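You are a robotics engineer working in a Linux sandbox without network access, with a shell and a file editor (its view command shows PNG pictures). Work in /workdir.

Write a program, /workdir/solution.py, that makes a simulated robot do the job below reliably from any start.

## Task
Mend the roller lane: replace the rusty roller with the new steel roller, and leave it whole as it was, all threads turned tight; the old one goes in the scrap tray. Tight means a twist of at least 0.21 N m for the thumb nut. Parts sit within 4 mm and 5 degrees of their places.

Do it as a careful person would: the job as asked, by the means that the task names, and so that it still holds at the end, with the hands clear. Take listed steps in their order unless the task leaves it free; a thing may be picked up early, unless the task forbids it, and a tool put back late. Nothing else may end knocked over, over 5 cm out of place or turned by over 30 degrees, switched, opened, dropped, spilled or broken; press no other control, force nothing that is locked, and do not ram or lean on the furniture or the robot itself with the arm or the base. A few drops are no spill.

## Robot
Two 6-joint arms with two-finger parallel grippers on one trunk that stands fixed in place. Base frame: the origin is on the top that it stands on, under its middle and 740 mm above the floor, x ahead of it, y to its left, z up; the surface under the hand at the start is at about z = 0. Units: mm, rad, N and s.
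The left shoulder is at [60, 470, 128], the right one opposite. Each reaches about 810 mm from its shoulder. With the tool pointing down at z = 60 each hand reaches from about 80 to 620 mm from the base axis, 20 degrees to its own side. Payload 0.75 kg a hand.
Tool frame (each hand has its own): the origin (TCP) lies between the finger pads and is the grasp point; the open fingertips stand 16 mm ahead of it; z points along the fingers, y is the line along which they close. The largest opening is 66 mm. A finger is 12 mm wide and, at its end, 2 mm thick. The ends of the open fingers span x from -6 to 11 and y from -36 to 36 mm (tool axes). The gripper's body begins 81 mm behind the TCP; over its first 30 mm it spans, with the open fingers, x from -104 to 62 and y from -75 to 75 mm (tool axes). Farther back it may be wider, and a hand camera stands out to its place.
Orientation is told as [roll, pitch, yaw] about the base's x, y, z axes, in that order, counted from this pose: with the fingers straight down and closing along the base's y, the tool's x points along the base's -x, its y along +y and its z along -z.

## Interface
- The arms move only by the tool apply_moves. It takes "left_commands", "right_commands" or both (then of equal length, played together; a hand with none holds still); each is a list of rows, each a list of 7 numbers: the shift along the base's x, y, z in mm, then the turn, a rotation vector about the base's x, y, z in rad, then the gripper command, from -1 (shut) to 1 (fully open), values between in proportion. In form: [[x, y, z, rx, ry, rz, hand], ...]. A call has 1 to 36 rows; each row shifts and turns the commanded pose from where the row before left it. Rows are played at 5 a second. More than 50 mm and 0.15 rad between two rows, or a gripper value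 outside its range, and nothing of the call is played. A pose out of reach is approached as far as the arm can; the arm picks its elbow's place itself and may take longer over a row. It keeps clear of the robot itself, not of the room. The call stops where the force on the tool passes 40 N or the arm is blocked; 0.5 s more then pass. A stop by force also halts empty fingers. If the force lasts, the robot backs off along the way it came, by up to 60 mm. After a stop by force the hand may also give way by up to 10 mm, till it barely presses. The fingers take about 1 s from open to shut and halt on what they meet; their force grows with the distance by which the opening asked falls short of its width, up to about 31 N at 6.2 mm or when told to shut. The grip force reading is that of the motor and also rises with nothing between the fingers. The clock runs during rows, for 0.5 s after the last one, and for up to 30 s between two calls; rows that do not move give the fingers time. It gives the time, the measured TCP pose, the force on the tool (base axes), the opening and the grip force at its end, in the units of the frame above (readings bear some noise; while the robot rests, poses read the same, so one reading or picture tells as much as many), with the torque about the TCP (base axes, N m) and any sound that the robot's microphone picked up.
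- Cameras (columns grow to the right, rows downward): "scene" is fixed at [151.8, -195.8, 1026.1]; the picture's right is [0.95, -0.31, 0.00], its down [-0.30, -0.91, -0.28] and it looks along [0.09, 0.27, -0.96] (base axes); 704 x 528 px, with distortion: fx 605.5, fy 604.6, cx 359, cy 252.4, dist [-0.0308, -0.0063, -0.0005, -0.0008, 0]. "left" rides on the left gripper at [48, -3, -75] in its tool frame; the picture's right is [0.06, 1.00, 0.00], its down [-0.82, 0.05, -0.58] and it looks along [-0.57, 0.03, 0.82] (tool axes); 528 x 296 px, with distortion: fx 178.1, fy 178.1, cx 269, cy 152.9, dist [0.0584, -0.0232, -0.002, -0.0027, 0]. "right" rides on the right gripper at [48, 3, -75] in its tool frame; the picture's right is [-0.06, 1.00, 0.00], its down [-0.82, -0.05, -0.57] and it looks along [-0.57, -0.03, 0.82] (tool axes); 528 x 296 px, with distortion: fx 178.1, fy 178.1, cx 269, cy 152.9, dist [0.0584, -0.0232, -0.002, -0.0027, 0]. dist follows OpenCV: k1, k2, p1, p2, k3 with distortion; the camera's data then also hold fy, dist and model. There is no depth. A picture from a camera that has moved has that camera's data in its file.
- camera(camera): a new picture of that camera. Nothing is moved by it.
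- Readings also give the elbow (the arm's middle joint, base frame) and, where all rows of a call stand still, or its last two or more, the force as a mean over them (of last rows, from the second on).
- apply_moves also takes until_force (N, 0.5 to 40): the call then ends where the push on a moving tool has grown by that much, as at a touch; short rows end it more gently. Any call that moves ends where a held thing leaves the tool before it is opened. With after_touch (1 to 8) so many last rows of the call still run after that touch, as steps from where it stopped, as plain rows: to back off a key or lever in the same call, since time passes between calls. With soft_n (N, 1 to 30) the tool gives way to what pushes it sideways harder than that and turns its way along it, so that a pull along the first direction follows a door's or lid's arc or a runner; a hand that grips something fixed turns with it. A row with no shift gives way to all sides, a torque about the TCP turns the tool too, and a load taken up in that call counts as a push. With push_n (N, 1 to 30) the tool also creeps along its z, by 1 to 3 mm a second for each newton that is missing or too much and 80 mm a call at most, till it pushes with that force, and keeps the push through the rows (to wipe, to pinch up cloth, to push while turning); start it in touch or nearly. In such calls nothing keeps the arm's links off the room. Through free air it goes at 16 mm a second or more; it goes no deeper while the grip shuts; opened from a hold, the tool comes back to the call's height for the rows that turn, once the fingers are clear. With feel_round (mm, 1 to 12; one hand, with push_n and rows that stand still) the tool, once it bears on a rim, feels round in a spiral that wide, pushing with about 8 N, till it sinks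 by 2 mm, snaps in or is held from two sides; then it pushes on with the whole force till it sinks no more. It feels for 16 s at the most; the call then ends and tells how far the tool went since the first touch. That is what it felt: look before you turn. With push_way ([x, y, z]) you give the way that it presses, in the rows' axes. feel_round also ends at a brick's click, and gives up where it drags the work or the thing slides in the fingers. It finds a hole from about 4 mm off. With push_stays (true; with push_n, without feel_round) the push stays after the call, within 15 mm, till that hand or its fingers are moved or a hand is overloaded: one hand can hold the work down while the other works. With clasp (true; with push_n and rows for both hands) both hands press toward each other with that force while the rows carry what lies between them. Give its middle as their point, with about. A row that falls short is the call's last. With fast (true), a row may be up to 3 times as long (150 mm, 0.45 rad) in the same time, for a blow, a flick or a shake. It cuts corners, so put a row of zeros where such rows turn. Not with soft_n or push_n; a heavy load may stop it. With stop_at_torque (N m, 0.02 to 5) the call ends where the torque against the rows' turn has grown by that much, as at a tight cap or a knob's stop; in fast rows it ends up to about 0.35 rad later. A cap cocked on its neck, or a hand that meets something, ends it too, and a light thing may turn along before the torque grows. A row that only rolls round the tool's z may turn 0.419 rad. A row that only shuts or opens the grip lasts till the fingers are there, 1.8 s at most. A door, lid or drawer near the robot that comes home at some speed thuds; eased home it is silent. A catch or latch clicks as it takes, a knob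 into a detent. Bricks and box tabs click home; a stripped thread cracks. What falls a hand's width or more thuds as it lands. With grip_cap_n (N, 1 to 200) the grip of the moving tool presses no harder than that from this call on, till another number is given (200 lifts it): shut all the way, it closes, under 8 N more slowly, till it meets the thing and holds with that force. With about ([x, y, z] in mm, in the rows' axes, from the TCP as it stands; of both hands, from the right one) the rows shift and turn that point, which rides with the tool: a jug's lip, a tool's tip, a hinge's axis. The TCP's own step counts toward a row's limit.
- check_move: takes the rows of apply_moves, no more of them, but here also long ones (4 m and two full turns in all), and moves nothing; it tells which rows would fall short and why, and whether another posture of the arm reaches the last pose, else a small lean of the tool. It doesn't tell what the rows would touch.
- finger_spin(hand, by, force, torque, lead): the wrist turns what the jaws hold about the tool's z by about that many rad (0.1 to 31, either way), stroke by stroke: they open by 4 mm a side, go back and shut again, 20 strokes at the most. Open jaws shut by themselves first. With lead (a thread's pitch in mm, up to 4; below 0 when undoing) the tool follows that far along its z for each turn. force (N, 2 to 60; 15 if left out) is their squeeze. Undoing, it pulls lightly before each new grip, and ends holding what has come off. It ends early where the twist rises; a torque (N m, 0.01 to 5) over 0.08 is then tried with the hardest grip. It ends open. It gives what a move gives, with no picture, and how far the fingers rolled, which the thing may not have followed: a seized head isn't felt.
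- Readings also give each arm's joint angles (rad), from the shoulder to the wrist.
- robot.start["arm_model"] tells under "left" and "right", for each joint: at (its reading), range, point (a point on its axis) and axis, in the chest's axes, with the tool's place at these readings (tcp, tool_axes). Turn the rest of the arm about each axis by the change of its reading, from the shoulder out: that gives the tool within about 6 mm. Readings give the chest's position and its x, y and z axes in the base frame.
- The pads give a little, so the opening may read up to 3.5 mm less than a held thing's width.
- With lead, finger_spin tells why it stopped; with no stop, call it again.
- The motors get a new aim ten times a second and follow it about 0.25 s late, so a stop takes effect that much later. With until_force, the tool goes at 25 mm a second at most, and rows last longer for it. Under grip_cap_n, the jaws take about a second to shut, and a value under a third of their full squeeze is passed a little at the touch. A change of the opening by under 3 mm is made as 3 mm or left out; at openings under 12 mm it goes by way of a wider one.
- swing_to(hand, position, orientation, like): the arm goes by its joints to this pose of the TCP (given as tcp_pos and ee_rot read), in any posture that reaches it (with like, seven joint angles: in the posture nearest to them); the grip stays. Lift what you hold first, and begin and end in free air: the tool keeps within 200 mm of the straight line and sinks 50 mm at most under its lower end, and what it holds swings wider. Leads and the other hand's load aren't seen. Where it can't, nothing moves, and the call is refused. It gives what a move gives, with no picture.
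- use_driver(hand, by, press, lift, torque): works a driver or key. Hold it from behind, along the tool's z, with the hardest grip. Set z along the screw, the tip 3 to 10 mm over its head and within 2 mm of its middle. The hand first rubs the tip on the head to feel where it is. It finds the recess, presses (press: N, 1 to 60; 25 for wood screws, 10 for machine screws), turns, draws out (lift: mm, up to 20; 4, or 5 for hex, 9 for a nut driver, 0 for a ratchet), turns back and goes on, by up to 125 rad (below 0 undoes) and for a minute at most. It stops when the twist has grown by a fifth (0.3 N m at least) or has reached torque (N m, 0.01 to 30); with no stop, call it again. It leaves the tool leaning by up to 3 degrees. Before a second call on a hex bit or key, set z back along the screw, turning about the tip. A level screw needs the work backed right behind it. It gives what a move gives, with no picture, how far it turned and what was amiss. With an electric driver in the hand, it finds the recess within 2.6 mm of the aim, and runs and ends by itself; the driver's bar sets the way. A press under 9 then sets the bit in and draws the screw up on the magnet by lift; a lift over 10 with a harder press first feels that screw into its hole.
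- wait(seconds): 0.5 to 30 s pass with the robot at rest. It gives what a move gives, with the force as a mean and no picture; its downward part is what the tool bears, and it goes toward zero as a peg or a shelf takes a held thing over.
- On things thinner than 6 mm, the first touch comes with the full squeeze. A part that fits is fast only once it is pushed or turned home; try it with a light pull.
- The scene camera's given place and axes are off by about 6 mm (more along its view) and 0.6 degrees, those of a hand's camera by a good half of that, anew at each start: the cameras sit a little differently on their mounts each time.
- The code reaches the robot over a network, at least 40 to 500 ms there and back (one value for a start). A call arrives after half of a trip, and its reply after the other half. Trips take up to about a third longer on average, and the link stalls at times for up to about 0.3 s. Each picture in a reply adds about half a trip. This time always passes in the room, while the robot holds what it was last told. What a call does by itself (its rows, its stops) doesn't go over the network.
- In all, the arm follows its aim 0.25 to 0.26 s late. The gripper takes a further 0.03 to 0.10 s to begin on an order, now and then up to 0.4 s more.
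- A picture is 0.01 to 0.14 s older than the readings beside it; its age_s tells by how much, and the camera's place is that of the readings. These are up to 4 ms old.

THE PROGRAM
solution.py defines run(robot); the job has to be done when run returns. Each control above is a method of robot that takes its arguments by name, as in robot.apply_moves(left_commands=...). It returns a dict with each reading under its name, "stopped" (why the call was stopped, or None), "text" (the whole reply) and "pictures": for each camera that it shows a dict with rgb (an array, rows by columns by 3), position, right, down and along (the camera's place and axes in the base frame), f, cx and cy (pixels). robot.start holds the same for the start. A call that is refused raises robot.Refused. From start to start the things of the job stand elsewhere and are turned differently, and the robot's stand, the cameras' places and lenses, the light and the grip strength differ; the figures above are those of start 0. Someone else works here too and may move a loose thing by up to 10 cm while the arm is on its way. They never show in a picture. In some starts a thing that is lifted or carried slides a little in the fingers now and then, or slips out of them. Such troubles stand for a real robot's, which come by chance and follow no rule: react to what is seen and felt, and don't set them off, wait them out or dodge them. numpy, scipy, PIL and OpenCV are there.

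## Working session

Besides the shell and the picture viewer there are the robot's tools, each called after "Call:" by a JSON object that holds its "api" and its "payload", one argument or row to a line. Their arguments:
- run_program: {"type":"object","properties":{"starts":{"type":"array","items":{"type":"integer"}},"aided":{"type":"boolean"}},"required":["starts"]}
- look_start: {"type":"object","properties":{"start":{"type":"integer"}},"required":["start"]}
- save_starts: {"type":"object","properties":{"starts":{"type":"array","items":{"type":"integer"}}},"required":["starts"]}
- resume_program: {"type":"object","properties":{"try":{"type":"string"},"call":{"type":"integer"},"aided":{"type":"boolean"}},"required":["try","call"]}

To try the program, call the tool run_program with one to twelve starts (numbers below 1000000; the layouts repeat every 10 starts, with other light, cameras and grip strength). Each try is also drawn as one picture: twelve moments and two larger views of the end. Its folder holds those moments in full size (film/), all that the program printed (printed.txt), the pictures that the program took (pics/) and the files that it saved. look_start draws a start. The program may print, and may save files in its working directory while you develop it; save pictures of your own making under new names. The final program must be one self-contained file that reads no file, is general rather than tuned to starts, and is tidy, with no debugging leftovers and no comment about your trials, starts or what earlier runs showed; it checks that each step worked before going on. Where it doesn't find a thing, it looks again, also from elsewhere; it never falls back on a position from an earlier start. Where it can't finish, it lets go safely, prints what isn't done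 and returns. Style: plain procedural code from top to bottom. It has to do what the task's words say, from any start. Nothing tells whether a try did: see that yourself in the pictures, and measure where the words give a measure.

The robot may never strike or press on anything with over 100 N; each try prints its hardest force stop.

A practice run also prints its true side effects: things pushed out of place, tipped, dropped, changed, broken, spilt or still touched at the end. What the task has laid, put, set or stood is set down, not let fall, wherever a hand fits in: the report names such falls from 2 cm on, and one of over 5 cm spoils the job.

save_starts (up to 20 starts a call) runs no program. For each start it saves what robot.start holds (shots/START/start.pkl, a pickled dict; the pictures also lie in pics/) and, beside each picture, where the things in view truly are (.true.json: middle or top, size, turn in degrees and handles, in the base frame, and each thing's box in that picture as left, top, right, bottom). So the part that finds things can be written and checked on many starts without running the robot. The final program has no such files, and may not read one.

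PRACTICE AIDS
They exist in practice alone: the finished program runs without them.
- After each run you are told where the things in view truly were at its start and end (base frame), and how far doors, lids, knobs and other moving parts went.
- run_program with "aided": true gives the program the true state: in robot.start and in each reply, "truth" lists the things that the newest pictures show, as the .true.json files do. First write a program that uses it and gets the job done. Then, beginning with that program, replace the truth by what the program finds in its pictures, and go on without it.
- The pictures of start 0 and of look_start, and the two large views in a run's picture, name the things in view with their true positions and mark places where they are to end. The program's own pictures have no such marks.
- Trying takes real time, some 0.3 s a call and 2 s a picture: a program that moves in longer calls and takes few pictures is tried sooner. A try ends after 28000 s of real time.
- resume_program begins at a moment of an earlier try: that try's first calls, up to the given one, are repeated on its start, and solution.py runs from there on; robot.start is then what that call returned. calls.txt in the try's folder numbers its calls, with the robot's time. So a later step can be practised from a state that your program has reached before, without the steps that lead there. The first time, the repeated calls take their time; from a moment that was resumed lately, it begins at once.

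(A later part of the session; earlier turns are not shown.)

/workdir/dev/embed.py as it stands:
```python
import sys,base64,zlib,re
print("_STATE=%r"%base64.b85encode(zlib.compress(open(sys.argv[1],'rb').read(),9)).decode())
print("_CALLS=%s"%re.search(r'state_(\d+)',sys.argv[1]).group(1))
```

```bash
cd /workdir && cat dev/devtail.py dev/mk.sh dev/ed.py
```

```text
# ======== development logging
import pickle as _pk, os as _os, time as _time, functools as _ft, base64 as _b64, zlib as _zl
_LOG=open('log.txt','w'); _N={'views':0,'calls':0,'depth':0,'t':0,'truth':None}
np.set_printoptions(suppress=True,precision=2,linewidth=200)
def log(*a):
    _LOG.write('  '*_N['depth']+' '.join(str(np.round(x,2)) if isinstance(x,(float,np.floating)) else str(x) for x in a)+'\n'); _LOG.flush()
def vec(T): return np.r_[T[:3,3],turn_of(T)/DEG]
def xyzw(T): return None if T is None else np.round(np.r_[T[:3,3],yaw_of(T)/DEG],1)
def dg(a,b): return gap(a,b)*[1,1,1,1/DEG,1/DEG,1/DEG]
def keep(tag,view,**k):
    d={a:b for a,b in view.items() if a not in('maps','rgb')}; d['rgb']=np.clip(view['rgb']+0.5,0,255).astype(np.uint8); d.update(k); d['tag']=f"{_N['views']} {tag}"
    with open('views.pkl','ab') as f: _pk.dump(d,f)
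    view['n']=_N['views']; _N['views']+=1; return view['n']
def brief(arm):
    r=arm['reply']; h=arm['hand']
    return f"F={r[h+'_force']} T={r[h+'_ft_torque']} o={r[h+'_opening']} g={r[h+'_gripper_force']}"+(f" STOP={r['stopped']}" if r['stopped'] else '')
class _Robot:
    def __init__(s,r): s._r=r; s.start=r.start; s.Refused=r.Refused
    def __getattr__(s,n):
        f=getattr(s._r,n)
        def g(**k):
            _N['calls']+=1; r=f(**k); _N['t']=r.get('t',_N['t'])
            if 'truth' in r: _N['truth']=r['truth']
            for l in r['text'].split('\n'):
                if 'sound' in l or 'heard' in l: log('SOUND',l)
            if r.get('stopped'): log('STOPPED',r['stopped'])
            return r
        return g
def _strip(room):
    arms=[{k:v for k,v in a.items() if k not in('robot','reply')} for a in room['arms']]
    out={k:v for k,v in room.items() if k not in('robot','arms','worker')}
    out['arms']=arms; out['worker']=[a is room.get('worker') for a in room['arms']]
    return out
def checkpoint(room,tag):
    class P(_pk.Pickler):
        def persistent_id(s,o):
            if isinstance(o,dict) and 'solids' in o: return ('body',_pk.dumps(o['solids']))
    with open(f"state_{_N['calls']}.pkl",'wb') as f: P(f).dump(_strip(room))
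    log('CHECKPOINT',_N['calls'],tag,'t',_N['t'],'cpu',round(_time.process_time()))
def restore(robot,state,calls):
    import io
    class U(_pk.Unpickler):
        def persistent_load(s,p): return make_body(_pk.loads(p[1]))
    room=U(io.BytesIO(_zl.decompress(_b64.b85decode(state)))).load(); _N['calls']=calls
    room['robot']=robot; r=robot.wait(seconds=0.5)
    room.setdefault('gains',1)
    for a in room['arms']: a['robot']=robot; note(a,r); a.setdefault('gains',1)
    room['worker']=room['arms'][room['worker'].index(True)]
    return room
def _name(a):
    if isinstance(a,dict): return a.get('name') or a.get('hand')
    if isinstance(a,np.ndarray) and a.shape==(4,4): return str(xyzw(a))
    if isinstance(a,(int,float)): return str(round(a,2))
def _trace(name):
    f=globals()[name]
    @_ft.wraps(f)
    def g(*a,**k):
        log(name,*[n for n in map(_name,a) if n],f"[c{_N['calls']}]"); _N['depth']+=1
        try: r=f(*a,**k)
        except Trouble as e: _N['depth']-=1; log('TROUBLE',name,e); raise
        _N['depth']-=1
        if r is not None and name not in('approach',): log(' ->',xyzw(r) if isinstance(r,np.ndarray) and r.shape==(4,4) else r)
        return r
    globals()[name]=g
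_FITS=[]
_fit=fit
def fit(view,body,T0,pivot,spread,others=(),reaches=(10,6,4,3)):
    r=_fit(view,body,T0,pivot,spread,others,reaches); _FITS[:]=[r]
    with open('fits.pkl','ab') as f: _pk.dump((view.get('n'),body['solids'],T0,pivot,spread,[(b['solids'],T) for b,T in others],reaches,r),f)
    return r
_tv=take_view
_hf=hide_fingers
def hide_fingers(view,*a):
    _hf(view,*a); view['n']=_N['views']
def take_view(room,arm):
    v=_tv(room,arm); keep(arm['hand'],v,tool=where(arm),mount=arm['mount'],truth=_N['truth']); return v
_sv=scene_view
def scene_view(room):
    v=_sv(room); keep('scene',v); return v
_loc=locate
def locate(arm,view,thing,doubt,guess=None):
    b=where(arm); a=thing['at']; ok=_loc(arm,view,thing,doubt,guess); r=_FITS[0]
    log(f"v{view.get('n')} locate {thing['name']} {'ok' if ok else 'FAILED'} {r['share']:.2f}/{r['count']} at {xyzw(b@POINT_DOWN)} corr",np.round(dg(where(arm),b),1),'thing',np.round(dg(thing['at'],a)[[0,1,2,5]],1))
    return ok
_ch=check_hold
def check_hold(room,arm,view):
    ok=_ch(room,arm,view); r=_FITS[0]
    log(f"v{view.get('n')} hold {'ok' if ok else 'FAILED'} {r['share']:.2f}/{r['count']}",np.round(dg(arm['in_hand'],inv(arm['held']['hold']@POINT_DOWN)),1)); return ok
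_se=search
def search(view,thing,near,*a):
    t=_time.process_time(); r=_se(view,thing,near,*a); log(f"v{view.get('n')} search {thing['name']}",xyzw(r[0]),r[1],'was',xyzw(near),f'{_time.process_time()-t:.1f}s'); return r
_low=lower
def lower(arm,goal,*a,**k):
    global follow
    L=follow; tr=[]
    def l2(arm,*b,**c):
        L(arm,*b,**c); d=gap(where(arm),goal); tr.append(f"{d[2]:.1f}({d[0]:.1f},{d[1]:.1f}):{reading(arm,'force')[2]:.0f}")
    follow=l2
    try: r=_low(arm,goal,*a,**k)
    finally: follow=L; log('lower',' '.join(tr))
    return r
_roll=roll
def roll(arm,angle,*a,**k):
    b=where(arm); w=wrist(arm); r=_roll(arm,angle,*a,**k)
    log('roll',angle,'got',wrist(arm)-w,'shift',np.round(gap(where(arm),b)[:3],1),'tilt',np.round((where(arm)[:2,2]-b[:2,2])/DEG,1),brief(arm),k or ''); return r
_sg=set_grip
def set_grip(arm,o,**k):
    g=arm['grip']; r=_sg(arm,o,**k)
    if g!=arm['grip'] and o<15: log('grip',o,brief(arm))
    return r
_set=settle
def settle(arm,goal,*a,**k):
    c=_N['calls']; _set(arm,goal,*a,**k); log('settle',_N['calls']-c,np.round(dg(goal,where(arm)),1))
for _n in ('survey find_lane hunt inspect find_again approach pick_up lift set_down seat put_in_lane offset_seen share_bench unscrew comes_off screw_on work_down wiggle tighten screw_down take scrap refit lay_aside find_fallen put_right turn_over pick_up_fallen open_bench views_round put_on_bench stand_clear').split():
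    if _n in globals(): _trace(_n)
_per=persist
def persist(room,step,part):
    room['step']=room.get('step',-1)+1; checkpoint(room,f"before {room['step']} {part['name']}"); return _per(room,step,part)
def eul(T): return np.round(np.r_[T[:3,3],Rotation.from_matrix(T[:3,:3]).as_euler('xyz')/DEG])
def truth_of(part):
    name=part['name'].replace('far ','').replace('near ','').replace('new','steel')
    tr=[(t['centre'],t['yaw'],t['tilt']) for t in _N['truth'] or [] if t['name']==name and 'centre' in t]
    return min(tr,key=lambda t:norm(np.array(t[0])-part['at'][:3,3])) if tr else None
_bm=best_match
def best_match(votes,part,last):
    r=_bm(votes,part,last); log('match',len(votes),eul(r[0]),r[1]); return r
_rec=recognise
def recognise(room,views,part,guesses,scales):
    ok=_rec(room,views,part,guesses,scales); log(f"v{views[-1].get('n')} recognise",ok,'lie',part['lie'],eul(part['at']),'TRUE',truth_of(part)); return ok
_ff=fit_fallen
def fit_fallen(room,views,part,at,spread):
    r=_ff(room,views,part,at,spread); _N.setdefault('ff',[]).append((part['lie'],round(r[1],2))); return r
_rec2=recognise
def recognise(*a):
    _N['ff']=[]; ok=_rec2(*a); log('  shares',{k:float(max(s for l,s in _N['ff'] if l==k)) for k,_ in _N['ff']}); return ok
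_pr=put_right
def put_right(room,part):
    if part['lost'] or part['fallen']:
        room['part']=part['name']; checkpoint(room,'put_right '+part['name']); return _pr(room,part)
_to=turn_over
def turn_over(room,arm):
    room['part']=arm['held']['name']; checkpoint(room,'turn_over'); return _to(room,arm)
_plan=plan
def plan(room):
    steps=_plan(room); room['steps']=[(s.__name__,p['name']) for s,p in steps]; return steps
def part_named(room,name): return [p for p in parts_of(room) if p['name']==name][0]
def carry_on(room):
    first=room['step']; room['step']-=1
    for s,n in room['steps'][first:]:
        persist(room,globals()[s],part_named(room,n))
# ---- practice drops: open the fingers after so many rows of a carry
_DROP={'rows':None,'room':None,'p':lambda part:0,'rng':np.random.default_rng(0),'max':45}
def _dropping(s,**k):
    room=_DROP['room']; key=[n for n in k if n.endswith('_commands')][0]
    arm=room and [a for a in room['arms'] if a['hand']==key[:-9]][0]
    send_=_Robot.__getattr__(s,'apply_moves')
    if not arm or not arm['held'] or _DROP['rows'] is None: return send_(**k)
    rows=k[key]
    if len(rows)<=_DROP['rows']: _DROP['rows']-=len(rows); return send_(**k)
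    n=_DROP['rows']; _DROP['rows']=None
    wide=2*(arm['held']['width']+14)/66-1
    rows=[r[:6]+[wide if i>=n else r[6]] for i,r in enumerate(rows[:min(n+3,36)])]
    send_(**{key:rows}); r=send_(**{key:[[0]*6+[-1]]}); r['stopped']='practice drop: the held thing left the tool'
    log('DROP',arm['held']['name'],r[arm['hand']+'_tcp_pos'],'opening',r[arm['hand']+'_opening'])
    return r
_Robot.apply_moves=_dropping
_lift=lift
def lift(room,arm,part,*a):
    _DROP['rows']=int(_DROP['rng'].integers(4,_DROP['max'])) if not part['fallen'] and _DROP['rng'].random()<_DROP['p'](part) else None
    return _lift(room,arm,part,*a)
_mr=make_room
def make_room(robot):
    _DROP['room']=_mr(robot); _DROP['rng']=np.random.default_rng(int(abs(robot.start['left_tcp_pos'][0])*10)+_DROP.get('seed',0)); return _DROP['room']
_run=run
def run(robot): _run(_Robot(robot))
#!/bin/bash
# mk.sh runfile [state.pkl]
cd /workdir; (cat src/[a-y]*.py dev/devtail.py; [ -n "$2" ] && python3 dev/embed.py $2; cat $1) > solution.py; python3 -m py_compile solution.py
def sub(path,a,b,n=1):
    path='/workdir/'+path
    s=open(path).read(); assert s.count(a)>=1,(path,a)
    if n==1: assert s.count(a)==1,(path,a,s.count(a))
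    open(path,'w').write(s.replace(a,b))
def redef(path,name,text):
    import re
    path='/workdir/'+path; s=open(path).read(); a=s.index('def '+name+'(')
    m=re.search(r'\n\n\n(?=\S)',s[a:]); b=a+m.start()+1 if m else len(s)
    open(path,'w').write(s[:a]+text.lstrip('\n')+s[b:] if text else s[:a]+s[b+2:])
```

```bash
cd /workdir && cat src/a_geom.py src/b_model.py src/d_fingers.py
```

```text
import cv2
import numpy as np
from scipy.ndimage import map_coordinates
from scipy.spatial.transform import Rotation

inv = np.linalg.inv
norm = np.linalg.norm
DEG = np.pi / 180


class Trouble(Exception):
    """A step did not work."""


# ---------------------------------------------------------------- poses (4 x 4, mm)

def pose(xyz=(0, 0, 0), turn=(0, 0, 0)):
    T = np.eye(4)
    T[:3, :3] = cv2.Rodrigues(np.array(turn, float))[0]
    T[:3, 3] = xyz
    return T


def flat(x, y, z, yaw=0.0):
    return pose((x, y, z), (0, 0, yaw))


def turn_of(T):
    return Rotation.from_matrix(T[:3, :3]).as_rotvec()


def yaw_of(T):
    return np.arctan2(T[1, 0], T[0, 0])


def apply(T, points):
    return np.asarray(points, float) @ T[:3, :3].T + T[:3, 3]


def gap(T, base):
    """The shift and the turn (about the base's axes) that lead from base to T."""
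    return np.r_[T[:3, 3] - base[:3, 3], turn_of(T @ inv(base))]


def nudged(T, step):
    """T shifted and turned about its own origin by a gap."""
    out = pose(turn=step[3:]) @ T
    out[:3, 3] = T[:3, 3] + step[:3]
    return out


def raised(T, height):
    return pose((0, 0, height)) @ T


def levelled(T):
    return flat(*T[:3, 3], yaw_of(T))


def wrap(angle, period=2 * np.pi):
    return (angle + period / 2) % period - period / 2


def ramp(x, low, high):
    return np.clip((x - low) / (high - low), 0, 1)


# ---------------------------------------------------------------- the things, in mm
# The lane's frame: x along the bars, y along the rollers, z up from the bench.
# A part's frame: in its middle, x along its length, z up.

BENCH, BLUE, YELLOW, RED, RUST, STEEL, GREY, HOLE, BEYOND = range(9)

SIDE_Y, PIN_X = 85.5, 110.0
SLOTS = 55.0 * (np.arange(6) - 2.5)
AXLE_Z, SIDE_TOP, PIN_TOP, STUD_TOP = 45.0, 50.0, 85.0, 102.0
PITCH = 1.25


def box(centre, size, stuff):
    return None, np.array(centre, float), np.array(size, float) / 2, stuff


def rod(axis, centre, diameter, length, stuff):
    half = np.full(3, diameter / 2)
    half[axis] = length / 2
    return axis, np.array(centre, float), half, stuff


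def make_body(solids):
    """A body is a list of boxes and rods, with points along their sharp edges."""
    points, tangents = [], []
    for axis, centre, half, _ in solids:
        for k in range(3) if axis is None else [axis]:
            along, u, v = np.roll(np.eye(3), -k, 0)
            if axis is None:
                steps = np.arange(0.5 - half[k], half[k], 1.0)
                for a, b in ((-1, -1), (-1, 1), (1, -1), (1, 1)):
                    points.append(centre + half * (a * u + b * v) + np.outer(steps, along))
                    tangents.append(np.tile(along, (len(steps), 1)))
            else:
                angles = np.linspace(0, 2 * np.pi, max(24, int(6 * half[k - 1])), endpoint=False)[:, None]
                for end in (-1, 1):
                    points.append(centre + half * (end * along + np.cos(angles) * u + np.sin(angles) * v))
                    tangents.append(np.cos(angles) * v - np.sin(angles) * u)
    return {"solids": solids, "points": np.vstack(points), "tangents": np.vstack(tangents)}


def placed(solids, T):
    """The solids at a pose that is turned by quarter turns only."""
    swap = np.round(np.abs(T[:3, :3]))
    return [(axis if axis is None else int(swap[:, axis].argmax()), apply(T, centre), swap @ half, stuff)
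            for axis, centre, half, stuff in solids]


def frame_solids():
    solids = [box((x, 0, 9.5), (36, 221, 19), BLUE) for x in (-PIN_X, PIN_X)]
    teeth = np.r_[-164, np.c_[SLOTS - 5.8, SLOTS + 5.8].ravel(), 164].reshape(-1, 2)
    for y in (-SIDE_Y, SIDE_Y):
        solids.append(box((0, y, 29.5), (328, 18, 23), BLUE))
        solids += [box(((a + b) / 2, y, 45.5), (b - a, 18, 9), BLUE) for a, b in teeth]
        solids.append(rod(2, (0, y, STUD_TOP - 7.5), 8, 14, STEEL))
        solids += [rod(2, (x, y, PIN_TOP - 4), 6, 6, STEEL) for x in (-PIN_X, PIN_X)]
    return solids


def tray_solids():
    walls = [box((0, y, 0), (230, 3, 35), RED) for y in (-48.5, 48.5)] + [box((x, 0, 0), (3, 100, 35), RED) for x in (-113.5, 113.5)]
    return walls + [box((0, 0, -16), (230, 100, 3), RED)]


def roller_solids(stuff):
    return [rod(0, (0, 0, 0), 32, 143.5, stuff), rod(0, (0, 0, 0), 8, 184, STEEL)]


def bar_solids(height, stuff):
    holes = [rod(2, (x, 0, 0), size, height + 0.1, HOLE) for x, size in ((-PIN_X, 7), (0, 9.6), (PIN_X, 7))]
    return [box((0, 0, 0), (330, 18, height), stuff)] + holes


def nut_solids():
    return [rod(2, (0, 0, 3), 30, 10, RED), rod(2, (0, 0, 0.05), 15.5, 16.1, YELLOW), rod(2, (0, 0, 0.05), 9.2, 16.2, HOLE)]


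def shape(solids, turn=(0, 0, 0), **facts):
    """One of the ways in which a thing can lie. hold is the grasp point, and width what the fingers span there.

    A toppled part is gripped with the tool leaning by lean, and turned by tip to bring it onto its next face.
    """
    body = make_body(placed(solids, pose(turn=turn)))
    return {"body": body, "half": np.abs(body["points"]).max(0), **facts}


def make_thing(name, shapes, **facts):
    """at is the thing's pose in the room, and place its pose in the lane's frame while it sits there.

    lie tells which of its shapes it has now. It has fallen if no hand has laid it there; if lost, it was last seen there.
    """
    shapes = [dict(each, lie=lie) for lie, each in enumerate(shapes)]
    return {"name": name, "shapes": shapes, **shapes[0], "at": None, "place": None, "home": None, "spot": None,
            "lost": False, "fallen": False, "share": 0.45, **facts}


def make_roller(name, stuff, home=None):
    shapes = [shape(roller_solids(stuff), kind="roller", width=32, hold=flat(2, 0, 8))]
    return make_thing(name, shapes, stuff=stuff, gap=12, home=home, place=home, share=0.3 if stuff == STEEL else 0.4)


def make_bar(name, height, stuff, home):
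    solids = bar_solids(height, stuff)
    shapes = [shape(solids, kind="bar", width=18, hold=flat(3.8, 0, 9.5 if height > 20 else 12.5)),
              shape(solids, (np.pi / 2, 0, 0), kind="bar", width=height, hold=flat(3.8, 0, 11.5),
                    lean=0.0, tip=np.arctan2(height, 18) + 7 * DEG)]
    return make_thing(name, shapes, stuff=stuff, gap=16, home=home, place=home)


def make_nut(name, home):
    """On its rim, a nut is handled like a short bar."""
    turning = {"width": 30, "lean": 37 * DEG, "tip": 90 * DEG}
    shapes = [shape(nut_solids(), kind="nut", width=30, hold=flat(0, 0, 11.5)),
              shape(nut_solids(), (0, np.pi / 2, 0), kind="bar", hold=flat(3.8, 0, 10), **turning),
              shape(nut_solids(), (0, np.pi, 0), kind="nut", hold=flat(3.8, 0, 10.5), **turning)]
    return make_thing(name, shapes, stuff=RED, gap=12, home=home, place=home)

# ---------------------------------------------------------------- the hand cameras

def finger_corners(opening, side):
    """A finger's outline in the tool's frame: near edge, the two corners of the tip, far edge."""
    corners = np.array([[15.27, 17.33, -19.1], [8.83, 0.18, 15.9], [-1.16, -0.1, 15.08], [-15.96, 4.06, -24.92]])
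    return (corners + [0, opening / 2, 0]) * [1, side, 1]


def hide_fingers(view, mount, opening):
    mask = np.zeros(view["free"].shape, np.uint8)
    for side in (-1, 1):
        a, b, c, d = finger_corners(opening, side)
        path = np.array([a + [0, 150 * side, 0], a, b, c, d, c + 1.8 * (d - c)])
        dense = np.vstack([np.linspace(p, q, 12) for p, q in zip(path, path[1:])])
        edge = project(view, apply(inv(mount), dense))
        out = view["c"][0] + 900 * side
        rim = np.vstack([[out, edge[0, 1]], edge, [edge[-1, 0], 900], [out, 900]])
        cv2.fillPoly(mask, [np.round(rim).astype(np.int32)], 1)
    view["free"] = cv2.dilate(mask, np.ones((3, 3), np.uint8)) == 0


def hide_body(view, body, T):
    seen = apply(T, body["points"])
    hull = cv2.convexHull(np.round(project(view, seen[seen[:, 2] > 20])).astype(np.int32))
    mask = cv2.fillConvexPoly(np.zeros(view["free"].shape, np.uint8), hull, 1)
    view["free"] &= cv2.dilate(mask, np.ones((3, 3), np.uint8)) == 0


def fit_mount(view, opening, nominal):
    """The camera's true pose in the tool's frame, from the fingers' outlines in its picture."""
    spread = np.array([3, 2.5, 4, 0.004, 0.004, 0.004])
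    points, tangents = [], []
    for side in (-1, 1):
        corners = finger_corners(opening, side)
        for k, shares in enumerate((np.linspace(0.1, 0.92, 14), np.linspace(0.25, 0.75, 6), np.linspace(0.08, 0.95, 14))):
            points.append(corners[k] + np.outer(shares, corners[k + 1] - corners[k]))
            tangents.append(np.tile(side * (corners[k + 1] - corners[k]), (len(shares), 1)))
    points, tangents = np.vstack(points), np.vstack(tangents)
    rows = np.arange(len(points))

    def mount(values):
        return pose(values[:3]) @ nominal @ pose(turn=values[3:])

    x = np.zeros(6)
    for reach in (20, 14, 9, 5, 3, 3):
        pixels = project(view, apply(inv(mount(x)), points))
        way = project(view, apply(inv(mount(x)), points + 0.01 * tangents)) - pixels
        normals = way[:, ::-1] * [-1, 1] / norm(way, axis=1, keepdims=True)
        steps = np.arange(-reach - 1, reach + 1.01, 0.5)
        red = sample(view["rgb"][:, :, 0], pixels[:, None] + steps[:, None] * normals[:, None])
        rise = red[:, 4:] - red[:, :-4]
        best = np.clip((rise / (red[:, 4:] + red[:, :-4] + 30) * (red[:, :-4] < 80)).argmax(1), 1, rise.shape[1] - 2)
        for _ in range(2):
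            best = np.clip(best + np.argmax([rise[rows, best + k] for k in (-1, 0, 1)], 0) - 1, 1, rise.shape[1] - 2)
        goal = (pixels * normals).sum(1) + steps[best + 2] + 0.5 * summit(rise, best)

        def misses(values):
            return (project(view, apply(inv(mount(values)), points)) * normals).sum(1) - goal

        x, _ = refine(misses, x, 2.0 * (rise[rows, best] > 15), np.diag(spread ** -2), reach)
    return mount(x)
```

```bash
cd /workdir && cat src/e_arm.py
```

```text
# ---------------------------------------------------------------- the arms
# An arm is a dict. Its joints stick within a dead band round their aim, and its true pose differs from the read
# one by an error that is learnt from the hand camera: joint offsets, a shift of the whole arm and a local rest.

JOINTS = [0, 1, 3, 4, 5, 6]
DEAD_BAND = np.array([4.5, 7.0, 5.0, 2.0, 2.2, 2.5]) / 1000
JOINT_STEP = np.array([1.0, 1.5, 1.5, 2.0, 2.0, 2.0]) / 1000
LOCAL_ERROR = np.array([1.2, 1.2, 1.2, 0.007, 0.007, 0.007])
FULL_OPENING = 66.0
TOUCH = 6.0
POINT_DOWN = pose(turn=(0, np.pi, 0))


def make_arm(robot, hand):
    start = robot.start
    model = start["arm_model"][hand]
    chest = pose(start["chest position"])
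    home = pose(apply(chest, model["tcp"]))
    home[:3, :3] = Rotation.from_matrix(np.array(model["tool_axes"]).T).as_matrix()
    axes = np.array(model["axis"])[JOINTS]
    spread = np.r_[np.array([1.5, 1.5, 1.5, 3, 3, 3]) * DEG, 11, 11, 4, np.array([0.4, 0.4, 1.5]) * DEG, LOCAL_ERROR]
    arm = {"robot": robot, "hand": hand, "home": home, "at": np.array(model["at"])[JOINTS],
           "axes": axes / norm(axes, axis=1, keepdims=True), "points": apply(chest, model["point"])[JOINTS],
           "range": np.array(model["range"])[JOINTS], "grip": 1.0, "held": None, "lead": np.zeros(6), "friction": [0.15],
           "error": np.zeros(18), "cov": np.diag(spread ** 2)}
    note(arm, start)
    arm["aim"], arm["passed"], arm["command"] = arm["q"], arm["q"], None
    arm["seen_from"], arm["shoulder"] = read_pose(arm), arm["points"][0, :2]
    arm["gains"] = white_balance(start["pictures"][hand])
    view = make_view(start["pictures"][hand], arm["gains"])
    arm["mount"] = fit_mount(view, reading(arm, "opening"), inv(read_pose(arm)) @ view["T"])
    return arm


def reading(arm, name):
    return np.array(arm["reply"][arm["hand"] + "_" + name], float)


def read_pose(arm):
    T = pose(reading(arm, "tcp_pos"))
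    T[:3, :3] = Rotation.from_euler("xyz", reading(arm, "ee_rot")).as_matrix()
    return T @ POINT_DOWN


def note(arm, reply):
    """Takes in a reply. The tool's pose is read more finely than the joints, so it refines them."""
    arm["reply"] = reply
    q = reading(arm, "joint angles")[JOINTS]
    T, J = forward(arm, q)
    arm["q"] = q + np.clip(np.linalg.lstsq(J, gap(read_pose(arm), T), rcond=None)[0], -0.004, 0.004)


def forward(arm, q):
    """The tool's pose as read at these joint angles, and its Jacobian."""
    T = np.eye(4)
    axes, points = np.zeros((6, 3)), np.zeros((6, 3))
    for k in range(6):
        axes[k], points[k] = T[:3, :3] @ arm["axes"][k], apply(T, arm["points"][k])
        step = pose(turn=arm["axes"][k] * (q[k] - arm["at"][k]))
        step[:3, 3] = arm["points"][k] - step[:3, :3] @ arm["points"][k]
        T = T @ step
    T = T @ arm["home"]
    return T, np.c_[np.cross(axes, T[:3, 3] - points), axes].T


def shift_terms(lever):
    """What a small shift and turn about a point do to a pose that lies at this lever from it."""
    terms = np.eye(6)
    terms[:3, 3:] = np.cross(np.eye(3), lever).T
    return terms


def error_terms(T, J):
    return np.c_[J, shift_terms(T[:3, 3] - [300, 0, 0]), np.eye(6)]


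def true_forward(arm, q):
    T, J = forward(arm, q)
    return nudged(T, error_terms(T, J) @ arm["error"]), J


def where(arm):
    """The best estimate of the tool's true pose."""
    return true_forward(arm, arm["q"])[0]


def solve(arm, goal, q):
    """The joint angles near q that truly put the tool at the goal, or None."""
    for _ in range(30):
        T, J = true_forward(arm, q)
        miss = gap(goal, T)
        if norm(miss[:3]) < 0.02 and norm(miss[3:]) < 1e-4:
            return q
        step = np.linalg.lstsq(J, miss, rcond=None)[0]
        q = q + step * min(1, 0.4 / np.abs(step).max())
    return None


def posture(arm, goal):
    """The joint angles of the usual posture for a pose, or None if it is out of reach."""
    reach = goal[:2, 3] - arm["shoulder"]
    if not 170 < norm(reach) < 700:
        return None
    q = np.array([np.arctan2(reach[1], reach[0]) * arm["axes"][0, 2], 0.1, 1.5, 0.0, 1.5, 0.0])
    T, J = forward(arm, q)
    turn = T[:3, :3].T @ goal[:3, 0]
    q[5] = np.arctan2(turn[1], turn[0]) * np.sign(J[3:, 5] @ T[:3, 2])
    q = solve(arm, goal, q)
    if q is None:
        return None
    q[5] = wrap(q[5])
    inside = (q > arm["range"][:, 0] + 0.05) & (q < arm["range"][:, 1] - 0.05)
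    return q if inside.all() and q[2] > 0.4 and q[4] > 0.3 else None


def send(arm, steps, **options):
    """Plays steps of the tool. Returns why the arm stopped early, or None."""
    rows = [[float(value) for value in step] + [arm["grip"]] for step in steps]
    for step in steps if arm["command"] is not None else []:
        arm["command"] = pose(turn=step[3:]) @ arm["command"]
    for first in range(0, len(rows), 36):
        note(arm, arm["robot"].apply_moves(**{arm["hand"] + "_commands": rows[first:first + 36]}, **options))
        if arm["reply"]["stopped"]:
            arm["aim"], arm["passed"], arm["lead"] = arm["q"], arm["q"], np.zeros(6)
            if "stop_at_torque" not in options or "measured" in arm["reply"]["stopped"]:
                arm["command"] = None
            break
    part, stopped = arm["held"], arm["reply"]["stopped"]
    if part and (reading(arm, "opening") < 0.6 * part["width"] or "left the tool" in str(stopped)):
        part["at"], part["lost"], arm["held"] = where(arm) @ arm["in_hand"], True, None
        raise Trouble(f"the {part['name']} slipped out of the fingers")
    return stopped


def follow(arm, path, free=True):
    """Leads the joints along a path of angles, each aim set ahead by the dead band.

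    In free air the joints rest one dead band behind their aim, which tells anew where that aim is.
    """
    if free:
        arm["aim"], arm["passed"] = arm["q"] + arm["lead"], arm["q"]
    steps, before = [], forward(arm, arm["aim"])[0]
    for q in path:
        moving = np.abs(q - arm["passed"]) > JOINT_STEP
        arm["lead"] = np.where(moving, np.sign(q - arm["passed"]) * DEAD_BAND, arm["lead"])
        arm["passed"] = np.where(moving, q, arm["passed"])
        arm["aim"] = q + arm["lead"]
        T = forward(arm, arm["aim"])[0]
        step = gap(T, before)
        parts = int(max(norm(step[:3]) / 48, norm(step[3:]) / 0.145)) + 1
        steps += [step / parts] * parts
        before = T
    stopped = send(arm, steps)
    if stopped:
        raise Trouble(f"the {arm['hand']} arm was stopped: {stopped}")


def line(arm, goal, step=15.0, free=True):
    """Moves the tool straight to a pose near by."""
    start, q, path = where(arm), arm["q"], []
    way = gap(goal, start)
    count = int(max(norm(way[:3]) / step, norm(way[3:]) / 0.1)) + 1
    for k in range(1, count + 1):
        q = solve(arm, nudged(start, way * k / count), q)
        if q is None:
            raise Trouble(f"a pose is out of the {arm['hand']} arm's reach")
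        path.append(q)
    follow(arm, path, free)


def route(arm, first, last):
    """Joint angles along a swing that does not sag on its way, and begins and ends gently."""
    low, high = (true_forward(arm, q)[0][2, 3] for q in (first, last))
    count = int(np.max(np.abs(last - first) / [0.07, 0.1, 0.1, 0.12, 0.12, 0.14])) + 2
    path = []
    for share in (1 - np.cos(np.linspace(0, np.pi, count + 1)[1:])) / 2:
        q = first + share * (last - first)
        T = true_forward(arm, q)[0]
        level = solve(arm, raised(T, low + share * (high - low) - T[2, 3]), q)
        path.append(q if level is None else level)
    return path


def settle(arm, goal, within=1.5):
    """Corrects the tool's pose in free air."""
    for _ in range(6):
        miss = gap(goal, where(arm))
        if max(norm(miss[:2]), abs(miss[2]), 130 * norm(miss[3:5]), 100 * abs(miss[5])) < within:
            return
        line(arm, nudged(goal, -0.15 * miss))


def trim(arm, goal, within=0.5):
    """Corrects the tool's place and heading more finely, with the joints of the wrist alone."""
    for _ in range(6):
        miss = gap(goal, where(arm))[[0, 1, 5]]
        if max(norm(miss[:2]), 110 * abs(miss[2])) < within:
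            return
        step = np.linalg.solve(forward(arm, arm["q"])[1][[0, 1, 5], 3:], miss)
        follow(arm, [arm["q"] + np.r_[0, 0, 0, np.clip(0.75 * step, -0.012, 0.012)]])


def backed(T, height):
    """A tool's pose drawn back along its own axis to a height."""
    return T @ pose((0, 0, (height - T[2, 3]) / T[2, 2]))


def lower(arm, goal, step=2.5, stiff_wrist=False, aslant=False):
    """Lowers the tool onto a pose in short steps, till it is there or meets something. Returns how far above it ends.

    With a stiff wrist it goes straight down from where it is, which keeps its place best over a short way.
    Aslant, it goes along its own axis.
    """
    asked = left = height = where(arm)[2, 3] - goal[2, 3]
    start, slope = arm["q"], np.r_[np.linalg.solve(forward(arm, arm["q"])[1][:3, :3], [0, 0, -1]), 0, 0, 0]
    drag = [3.0]
    while left > 0.7 and left - asked < 12:
        asked -= min(step, left)
        if stiff_wrist:
            follow(arm, [start + slope * (height - asked)], free=False)
        else:
            line(arm, backed(goal, goal[2, 3] + asked) if aslant else raised(goal, asked), free=False)
        before, left = left, where(arm)[2, 3] - goal[2, 3]
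        stalled = before - left < 0.4 * min(step, before)
        if reading(arm, "force")[2] - np.median(drag) > (TOUCH if stalled else 1.7 * TOUCH):
            break
        if not stalled:
            drag.append(reading(arm, "force")[2])
    return left


def wiggle(arm, goal, size):
    """Keeps the push, while the wrist leads the tool once round the goal's axis and twists it to and fro."""
    J = forward(arm, arm["q"])[1][[0, 1, 5], 3:]
    miss = gap(goal, where(arm))[[0, 1, 5]]
    angles = np.linspace(0, 2 * np.pi, 14)
    offsets = np.vstack([size * np.c_[np.cos(angles), np.sin(angles), np.sin(3 * angles) / 150], np.zeros(3)])
    push = (arm["aim"] - arm["lead"])[:3]
    follow(arm, [np.r_[push, arm["q"][3:] + np.linalg.solve(J, miss + offset)] for offset in offsets], free=False)


def work_down(arm, goal, height):
    """Lowers the tool to a height above its goal, feeling round whatever is in the way. Returns whether it got there.

    Once the part has gone some way in, what guides it tells its place better than the pictures did.
    """
    size, lowest, top = 0.0, np.inf, where(arm)[2, 3]
    while size < 3:
        left = lower(arm, raised(goal, -4)) - 4
        if left < height + 2.5:
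            return True
        size, lowest = 0.8 if left < lowest - 3 else size + 0.8, min(left, lowest)
        if size < 1 and where(arm)[2, 3] < top - 6:
            goal = nudged(goal, gap(where(arm), goal) * [1, 1, 0, 0, 0, 0])
        wiggle(arm, goal, size)
    return False


def ease(arm):
    """Takes the push off what the tool touches."""
    follow(arm, [arm["q"]], free=False)


def learn_command(arm):
    """Tells the arm a pose outright, in free air. The wrist can turn alone only about the axis that was told."""
    if arm["command"] is None:
        command = read_pose(arm)
        note(arm, arm["robot"].swing_to(hand=arm["hand"], position=list(command[:3, 3] + [0, 0, 8]),
                                        orientation=list(reading(arm, "ee_rot")), like=list(reading(arm, "joint angles"))))
        arm["aim"], arm["passed"], arm["lead"], arm["command"] = arm["q"], arm["q"], np.zeros(6), command


def roll(arm, angle, step=0.4, **options):
    """Turns the wrist alone; a positive angle is anticlockwise, seen from above. Returns why it stopped, or None."""
    T, J = forward(arm, arm["aim"])
    count = int(abs(angle) / step) + 1
    change = -np.eye(6)[5] * np.sign(J[3:, 5] @ T[:3, 2]) * angle
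    arm["aim"], arm["passed"] = arm["aim"] + change, arm["passed"] + change
    arm["lead"][5] = np.copysign(DEAD_BAND[5], change[5])
    axis = (T if arm["command"] is None else arm["command"])[:3, 2]
    return send(arm, [np.r_[0, 0, 0, -axis * angle / count]] * count, **options)


def wrist(arm, q=None):
    """The wrist's angle, anticlockwise as seen from above."""
    T, J = forward(arm, arm["q"] if q is None else q)
    return -(arm["q"] if q is None else q)[5] * np.sign(J[3:, 5] @ T[:3, 2])


def set_grip(arm, opening, **options):
    """Returns the opening that the fingers come to."""
    grip = float(np.clip(2 * opening / FULL_OPENING - 1, -1, 1))
    if grip != arm["grip"]:
        arm["grip"] = grip
        send(arm, [np.zeros(6)], **options)
    return float(reading(arm, "opening"))


def locate(arm, view, thing, doubt, guess=None):
    """Corrects both the arm's error and a thing's pose from a picture. Returns whether the thing was seen there.

    doubt is how far the thing may be off: sideways, in height and in its turn. guess is where it seems to be.
    """
    T, J = forward(arm, arm["q"])
    terms = error_terms(T, J)
    kept = 0.9 * np.exp(-norm(gap(T, arm["seen_from"]) * [1, 1, 1, 60, 60, 60]) / 150)
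    fade = np.r_[np.ones(12), np.full(6, kept)]
    error = arm["error"] * fade
    cov = arm["cov"] * np.outer(fade, fade) + np.diag(np.r_[np.zeros(12), LOCAL_ERROR ** 2 * (1 - kept ** 2)])
    tool = nudged(T, terms @ error)
    own = shift_terms(tool[:3, 3] - thing["at"][:3, 3]) * [doubt[0], doubt[0], doubt[1], 0, 0, doubt[2] * (thing["kind"] != "nut")]
    expected = terms @ cov @ terms.T + own @ own.T
    eye = inv(tool @ arm["mount"])
    blur = np.sqrt(np.trace(expected[:3, :3])) + 150 * np.sqrt(np.trace(expected[3:, 3:]))
    result = fit(view, thing["body"], eye @ (thing["at"] if guess is None else guess), eye @ pose(tool[:3, 3]), expected,
                 reaches=(14, 9, 6, 4, 3) if blur > 14 else (10, 6, 4, 3))
    if result["share"] < thing["share"] or result["count"] < 25:
        return False
    gain = cov @ terms.T @ inv(expected)
    arm["error"] = error + gain @ gap(thing["at"] @ inv(result["T"]) @ inv(arm["mount"]), tool)
    arm["cov"], arm["seen_from"] = cov - gain @ (expected - result["cov"]) @ gain.T, T
    view["T"] = where(arm) @ arm["mount"]
    height = thing["at"][2, 3]
    thing["at"] = levelled(view["T"] @ result["T"])
    if not doubt[1]:
        thing["at"][2, 3] = height
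    return True
```

```bash
cd /workdir && cat src/f_bench.py
```

```text
# ---------------------------------------------------------------- the room
# The room is a dict with the arms, the things and two maps: where bare bench has been seen,
# and where the air has been seen to be open at the height at which parts are carried.

CELL = 5.0
GRID = np.dstack(np.meshgrid(np.arange(-200, 900, CELL), np.arange(-900, 1000, CELL)))
CRUISE, CARRIED = 150.0, 125.0
MATCH = {"lane": 0.05, "tray": 0.4, "roller": 0.25, "bar": 0.25, "nut": 0.25}


def make_room(robot):
    stacks = [[make_nut(side + " thumb nut", flat(0, y, 96)), make_bar(side + " guide rail", 26, YELLOW, flat(0, y, 75)),
               make_bar(side + " keeper bar", 12, GREY, flat(0, y, 56))] for side, y in (("far", SIDE_Y), ("near", -SIDE_Y))]
    rollers = [make_roller("steel roller", STEEL, flat(x, 0, AXLE_Z, np.pi / 2)) for x in SLOTS]
    room = {"robot": robot, "arms": [make_arm(robot, hand) for hand in ("left", "right")],
            "lane": make_thing("lane", [shape(frame_solids(), kind="lane")]),
            "tray": make_thing("scrap tray", [shape(tray_solids(), kind="tray")]),
            "cradle": make_thing("cradle", [shape([box((0, 0, 0), (140, 60, 26), BENCH)], kind="cradle")]),
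            "spare": make_roller("new roller", STEEL), "stacks": stacks, "rollers": rollers,
            "gains": white_balance(robot.start["pictures"]["scene"]),
            "bare": np.zeros(GRID.shape[:2], bool), "open": np.zeros(GRID.shape[:2], bool)}
    rebuild(room)
    return room


def parts_of(room):
    return room["stacks"][0] + room["stacks"][1] + room["rollers"] + [room["spare"]]


def rebuild(room):
    """Renews the lane's body from the parts that sit in it."""
    seated = [part for part in parts_of(room) if part["place"] is not None]
    room["lane"]["body"] = make_body(frame_solids() + [s for part in seated for s in placed(part["body"]["solids"], part["place"])])


def position(room, thing):
    return thing["at"] if thing["place"] is None else room["lane"]["at"] @ thing["place"]


def lying_about(room, but=None):
    """The things that are known to stand on the bench."""
    held = [arm["held"] for arm in room["arms"]] + [but]
    return [thing for thing in [room["lane"], room["tray"], room["cradle"]] + parts_of(room)
            if thing["place"] is None and thing["at"] is not None and not thing["lost"] and not any(thing is other for other in held)]


def lose(room, part, why):
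    """Notes that a part is not where it was thought to be, and gives up the step."""
    part["at"], part["place"], part["lost"] = position(room, part), None, True
    rebuild(room)
    raise Trouble(f"the {part['name']} {why}")


def covered(things, margin):
    mask = np.zeros(GRID.shape[:2], bool)
    for thing in things:
        local = (GRID - thing["at"][:2, 3]) @ thing["at"][:2, :2]
        mask |= (np.abs(local) < thing["half"][:2] + margin).all(2)
    return mask


def map_bench(room, view):
    bench = cv2.medianBlur(np.uint8(view["maps"][BENCH] > 0.5), 7).astype(np.float32)
    close = norm(GRID - view["T"][:2, 3], axis=2) < 1.5 * view["T"][2, 3]
    for name, height in (("bare", 0.0), ("open", CARRIED)):
        value, shown = from_above(view, bench, GRID, height)
        room[name] |= cv2.morphologyEx(np.uint8((value * shown > 0.5) & close), cv2.MORPH_OPEN, np.ones((5, 5), np.uint8)) > 0


def tall_things(room):
    """Where something may stand higher than parts are carried."""
    unknown = ~(room["open"] | covered(lying_about(room), 25))
    tall = cv2.morphologyEx(np.uint8(unknown), cv2.MORPH_OPEN, np.ones((15, 15), np.uint8)) > 0
    for centre in [np.zeros(2)] + [arm["shoulder"] for arm in room["arms"]]:
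        tall |= norm(GRID - centre, axis=2) < 90
    return tall


def on_map(values, points):
    column, row = np.moveaxis(np.round((np.asarray(points)[..., :2] - GRID[0, 0]) / CELL).astype(int), -1, 0)
    return values[np.clip(row, 0, values.shape[0] - 1), np.clip(column, 0, values.shape[1] - 1)]


# ---------------------------------------------------------------- getting about

def intrusion(arm, depth, path):
    """How deep the fingers and what they hold get into a map's obstacles along a path."""
    points = np.array([[0, 0, 0], [30, 30, 0], [30, -30, 0], [-30, 30, 0], [-30, -30, 0]])
    if arm["held"]:
        points = np.vstack([points, apply(arm["in_hand"], np.outer(np.linspace(-1.1, 1.1, 9), [arm["held"]["half"][0], 0, 0]))])
    return max(on_map(depth, apply(true_forward(arm, q)[0], points)).max() for q in path)


def tucked(arm, T, q):
    """The joint angles that draw a pose in toward the shoulder, with the wrist as at q."""
    out = T[:2, 3] - arm["shoulder"]
    inner = posture(arm, flat(*(arm["shoulder"] + 290 * out / norm(out)), max(T[2, 3], 190)) @ POINT_DOWN)
    return np.r_[inner[:5], q[5]]


def rise(arm):
    if where(arm)[2, 3] < CRUISE - 8:
        line(arm, backed(where(arm), CRUISE), 12)


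def travel(room, arm, goal):
    """Rises to the cruising height and swings to a pose, round tall things if need be."""
    rise(arm)
    first, last = arm["q"], posture(arm, goal)
    if last is None:
        raise Trouble(f"a place is out of the {arm['hand']} arm's reach")
    depth = depth_in(tall_things(room), CELL)
    path = route(arm, first, last)
    if intrusion(arm, depth, path) > intrusion(arm, depth, [first, last]) + 10:
        stops = [first, tucked(arm, where(arm), first), tucked(arm, goal, last), last]
        detour = [q for a, b in zip(stops, stops[1:]) for q in route(arm, a, b)]
        path = min(path, detour, key=lambda way: intrusion(arm, depth, way))
    follow(arm, path)


def facing(arm, bearing, radius, height):
    """The pose at this bearing and distance from the shoulder from which the camera looks outward."""
    return flat(*arm["shoulder"], height, bearing * np.sign(arm["shoulder"][1])) @ pose((radius, 0, 0)) @ POINT_DOWN


def rest(room, arm):
    goal = facing(arm, 80 * DEG, 260, np.clip(where(arm)[2, 3], 240, 300))
    if norm(gap(goal, where(arm))[:3]) > 40:
        travel(room, arm, goal)


def vantages(room, arm, at):
    """Poses from which the hand camera sees a thing well: across it from above, then aslant."""
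    out = at[:2, 3] - arm["shoulder"]
    bearing = np.arctan2(out[1], out[0])
    across = bearing + wrap(yaw_of(at) + np.pi / 2 - bearing, np.pi)
    depth = depth_in(tall_things(room), CELL)
    poses = []
    for yaw, distance in ((across, 25), (bearing + 1, 90), (bearing - 1, 90), (bearing, 140)):
        stand = out - distance * np.array([np.cos(yaw), np.sin(yaw)])
        stand *= np.clip(norm(stand), 200, 515) / norm(stand)
        T = flat(*(arm["shoulder"] + stand), 200, yaw) @ POINT_DOWN
        if posture(arm, T) is not None:
            poses.append(T)
    return sorted(poses, key=lambda T: on_map(depth, T[:3, 3]) > 30)


# ---------------------------------------------------------------- finding things

def check_hold(room, arm, view):
    """Measures how the part sits in the fingers."""
    part, eye = arm["held"], inv(arm["mount"])
    behind = [(thing["body"], inv(view["T"]) @ thing["at"]) for thing in lying_about(room)]
    spread = {"nut": [2, 0.7, 2, 0.02, 0.05, 1e-4], "roller": [3, 0.7, 2, 1e-4, 0.07, 0.012], "bar": [3, 0.7, 3, 0.017, 0.07, 0.012]}
    pivot = eye @ pose(arm["in_hand"][:3, 3])
    result = fit(view, part["body"], eye @ arm["in_hand"], pivot, spread[part["kind"]], behind)
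    if result["share"] > part["share"]:
        arm["in_hand"] = arm["mount"] @ result["T"]
    return result["share"] > part["share"]


def take_view(room, arm):
    """A hand's picture. What the hand holds is measured in it, and then left out like the fingers."""
    view = make_view(arm["robot"].camera(camera=arm["hand"])["pictures"][arm["hand"]], arm["gains"])
    view["T"] = where(arm) @ arm["mount"]
    hide_fingers(view, arm["mount"], float(reading(arm, "opening")))
    if arm["held"]:
        check_hold(room, arm, view)
        hide_body(view, arm["held"]["body"], inv(arm["mount"]) @ arm["in_hand"])
    return view


def turns_of(thing):
    return [0.0] if thing["kind"] == "nut" else np.arange(-90, 90, 4) * DEG


def spot_in(room, view, thing, near, radius):
    """Where a thing seems to be in a picture, within the arms' reach and not in some other thing's place. Or None."""
    barred = covered([other for other in lying_about(room, thing) if other["kind"] in ("lane", "tray", thing["kind"])], 10)
    barred |= np.all([norm(GRID - arm["shoulder"], axis=2) > 630 for arm in room["arms"]], 0)
    at, score = search(view, thing, near, radius, turns_of(thing), lambda places: on_map(barred, places))
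    return at if score > MATCH[thing["kind"]] else None


def sight(room, arm, view, thing):
    """Searches a hand's picture for a thing near where it was, and learns its pose. Returns whether it is there."""
    guess = spot_in(room, view, thing, thing["at"], 140)
    if guess is None:
        return False
    moved = np.abs(gap(guess, thing["at"]))
    if norm(moved[:2]) > 45 or moved[5] > 12 * DEG:
        trial, doubt = dict(thing, at=guess), (15, 0, 0.1)
    else:
        trial, doubt = dict(thing), (max(1.0, 0.3 * norm(moved[:2])), 0, 0.005 + 0.3 * moved[5])
    if not locate(arm, view, trial, doubt, guess):
        return False
    thing["at"] = trial["at"]
    return True


def inspect(room, arm, thing, wanted=1):
    """Looks at a thing from one place after another, till it has been seen so often. Returns whether it was seen."""
    count = 0
    set_grip(arm, 0 if arm["held"] else FULL_OPENING)
    for vantage in vantages(room, arm, thing["at"]):
        travel(room, arm, vantage)
        view = take_view(room, arm)
        if sight(room, arm, view, thing):
            map_bench(room, view)
            count += 1
        if count == wanted:
            break
    return count > 0


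def scene_view(room):
    """A picture of the scene camera. Once the lane is known, it tells the camera's true pose."""
    view = make_view(room["robot"].camera(camera="scene")["pictures"]["scene"], room["gains"])
    view["T"] = room.get("scene pose", view["T"])
    return view


def overviews(room):
    """Pictures of the whole bench: from the scene camera with the arms out of its way, then from the hands."""
    for arm in room["arms"]:
        rest(room, arm)
    yield scene_view(room)
    for arm in room["arms"]:
        for bearing in (-70, -35, 0, 45):
            travel(room, arm, facing(arm, bearing * DEG, 300, 230))
            yield take_view(room, arm)
        rest(room, arm)


def nearest_arm(room, T):
    return min(room["arms"], key=lambda arm: norm(T[:2, 3] - arm["shoulder"]))


def other_arm(room, arm):
    return room["arms"][arm is room["arms"][0]]


def hunt(room, thing, height, yaw=0.0, wanted=1):
    """Looks for a thing all over the bench, and makes sure of it from close by."""
    for view in overviews(room):
        map_bench(room, view)
        thing["at"] = spot_in(room, view, thing, flat(300, 100, height, yaw), 650)
        if thing["at"] is not None:
            arm = nearest_arm(room, thing["at"])
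            rest(room, other_arm(room, arm))
            if inspect(room, arm, thing, wanted):
                return
    raise Trouble(f"the {thing['name']} cannot be found")


def rust_on_rollers(room, view):
    """How rusty each of the lane's rollers looks."""
    points = np.array([[(x, y, AXLE_Z + 8) for y in np.linspace(-45, 45, 10)] for x in SLOTS])
    pixels = project(view, apply(inv(view["T"]) @ room["lane"]["at"], points))
    return (sample(view["maps"][RUST], pixels) * usable(view, pixels)).mean(1)


def find_lane(room):
    """Finds the lane and its rusty roller, which does not show on the model's steel ones."""
    lane = room["lane"]
    for view in overviews(room):
        lane["at"] = spot_in(room, view, lane, flat(300, 100, 0, -np.pi / 2), 650)
        if lane["at"] is None:
            continue
        T = inv(view["T"]) @ lane["at"]
        result = fit(view, lane["body"], T, T, [15, 15, 9, 0.01, 0.01, 0.07], reaches=(8, 5, 4, 3))
        lane["at"] = levelled(view["T"] @ result["T"])
        lane["at"][2, 3] = 0
        view["T"] = lane["at"] @ inv(result["T"])
        rust = rust_on_rollers(room, view)
        if result["share"] > 0.4 and rust.max() > np.sort(rust)[-2] + 0.15:
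            if view["free"].all():
                room["scene pose"] = view["T"]
            map_bench(room, view)
            return int(rust.argmax())
    raise Trouble("the lane with its rusty roller cannot be found")


def survey(room):
    """Finds the lane, the tray and the spare, learns the arms' errors on them, and maps the free bench."""
    slot = find_lane(room)
    room["rusty"] = room["rollers"][slot] = make_roller("rusty roller", RUST, room["rollers"][slot]["home"])
    room["spare"]["home"] = room["rusty"]["home"]
    rebuild(room)
    arm = room["worker"] = nearest_arm(room, room["lane"]["at"])
    if not inspect(room, arm, room["lane"], 3):
        hunt(room, room["lane"], 0.0, yaw_of(room["lane"]["at"]), 3)
    for bearing in (-15, 20, 55):
        travel(room, arm, facing(arm, bearing * DEG, 330, 260))
        view = take_view(room, arm)
        locate(arm, view, room["lane"], (0.5, 0, 0.002))
        map_bench(room, view)
    hunt(room, room["tray"], 17.5, wanted=3)
    hunt(room, room["spare"], 30.0)
    room["cradle"]["at"] = room["spare"]["at"]
    rest(room, other_arm(room, arm))


def free_spot(room, part, arms, reserved, margin):
    """A pose on bare bench for a part, that these arms reach, and near to where the part is. Or None."""
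    arm, source = arms[0], position(room, part)
    tall = tall_things(room)
    space = depth_in(room["bare"] & ~covered(lying_about(room, part) + reserved, 0), CELL)
    good = (depth_in(~tall, CELL) > 2 * margin) & (depth_in(~covered([room["lane"]], 0), CELL) > 25 + margin)
    for other in arms:
        out = GRID - other["shoulder"]
        past_trunk = np.clip(-out @ other["shoulder"] / (norm(out, axis=2) ** 2 + 1), 0, 1)
        good &= np.abs(norm(out, axis=2) - 410) < (210 if len(arms) > 1 else 145)
        good &= norm(other["shoulder"] + past_trunk[..., None] * out, axis=2) > 135
    places = GRID[::2, ::2][good[::2, ::2]]
    start = arm["q"] if arm["held"] is part else posture(arm, backed(tool_pose(arm, part, source, reach(arm, part, source)), CRUISE))
    out, source_out = places - arm["shoulder"], source[:2, 3] - arm["shoulder"]
    swing = np.arctan2(out[:, 1], out[:, 0]) - np.arctan2(source_out[1], source_out[0])
    choices = []
    for yaw in [0.0] if part["kind"] == "nut" else np.arange(0, 360, 10) * DEG:
        along = np.outer(np.linspace(-1, 1, 21) * max(part["half"][0] - part["half"][1] - 10, 0), [np.cos(yaw), np.sin(yaw)])
        clearance = on_map(space, places[:, None] + along).min(1) - part["half"][1]
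        cost = norm(places - source[:2, 3], axis=1) + 50 * np.abs(wrap(yaw - yaw_of(source) - swing)) * (part["kind"] == "bar")
        for other in arms:
            cost += 2 * np.maximum(np.abs(norm(places - other["shoulder"], axis=1) - 390) - 80, 0)
        choices += [(cost[k], *places[k], yaw) for k in np.flatnonzero(clearance > margin)]
    depth, best = depth_in(tall, CELL), (np.inf, None)
    for cost, x, y, yaw in sorted(choices)[:900:3]:
        at = flat(x, y, part["half"][2], yaw)
        if cost > best[0]:
            break
        twists = [twist_for(other, part, at) for other in arms]
        if all(twist is not None for twist in twists):
            loaded = dict(arm, held=part, in_hand=inv(part["hold"] @ POINT_DOWN))
            end = posture(arm, backed(tool_pose(arm, part, at, twists[0]), CRUISE))
            excess = intrusion(loaded, depth, route(arm, start, end)) - intrusion(loaded, depth, [start])
            best = min(best, (cost + 10 * max(excess - 10, 0), at), key=lambda choice: choice[0])
    return best[1]


def share_bench(room, parts, arms):
    """Gives each part a spot of its own, the long ones first, with as much room round it as there is."""
    for margin in (45, 37, 30, 24):
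        for part in parts:
            part["spot"] = None
        for part in sorted(parts, key=lambda part: -part["half"][0]):
            reserved = [dict(other, at=other["spot"]) for other in parts_of(room) if other["spot"] is not None]
            part["spot"] = free_spot(room, part, arms, reserved, margin)
        if all(part["spot"] is not None for part in parts):
            break
```

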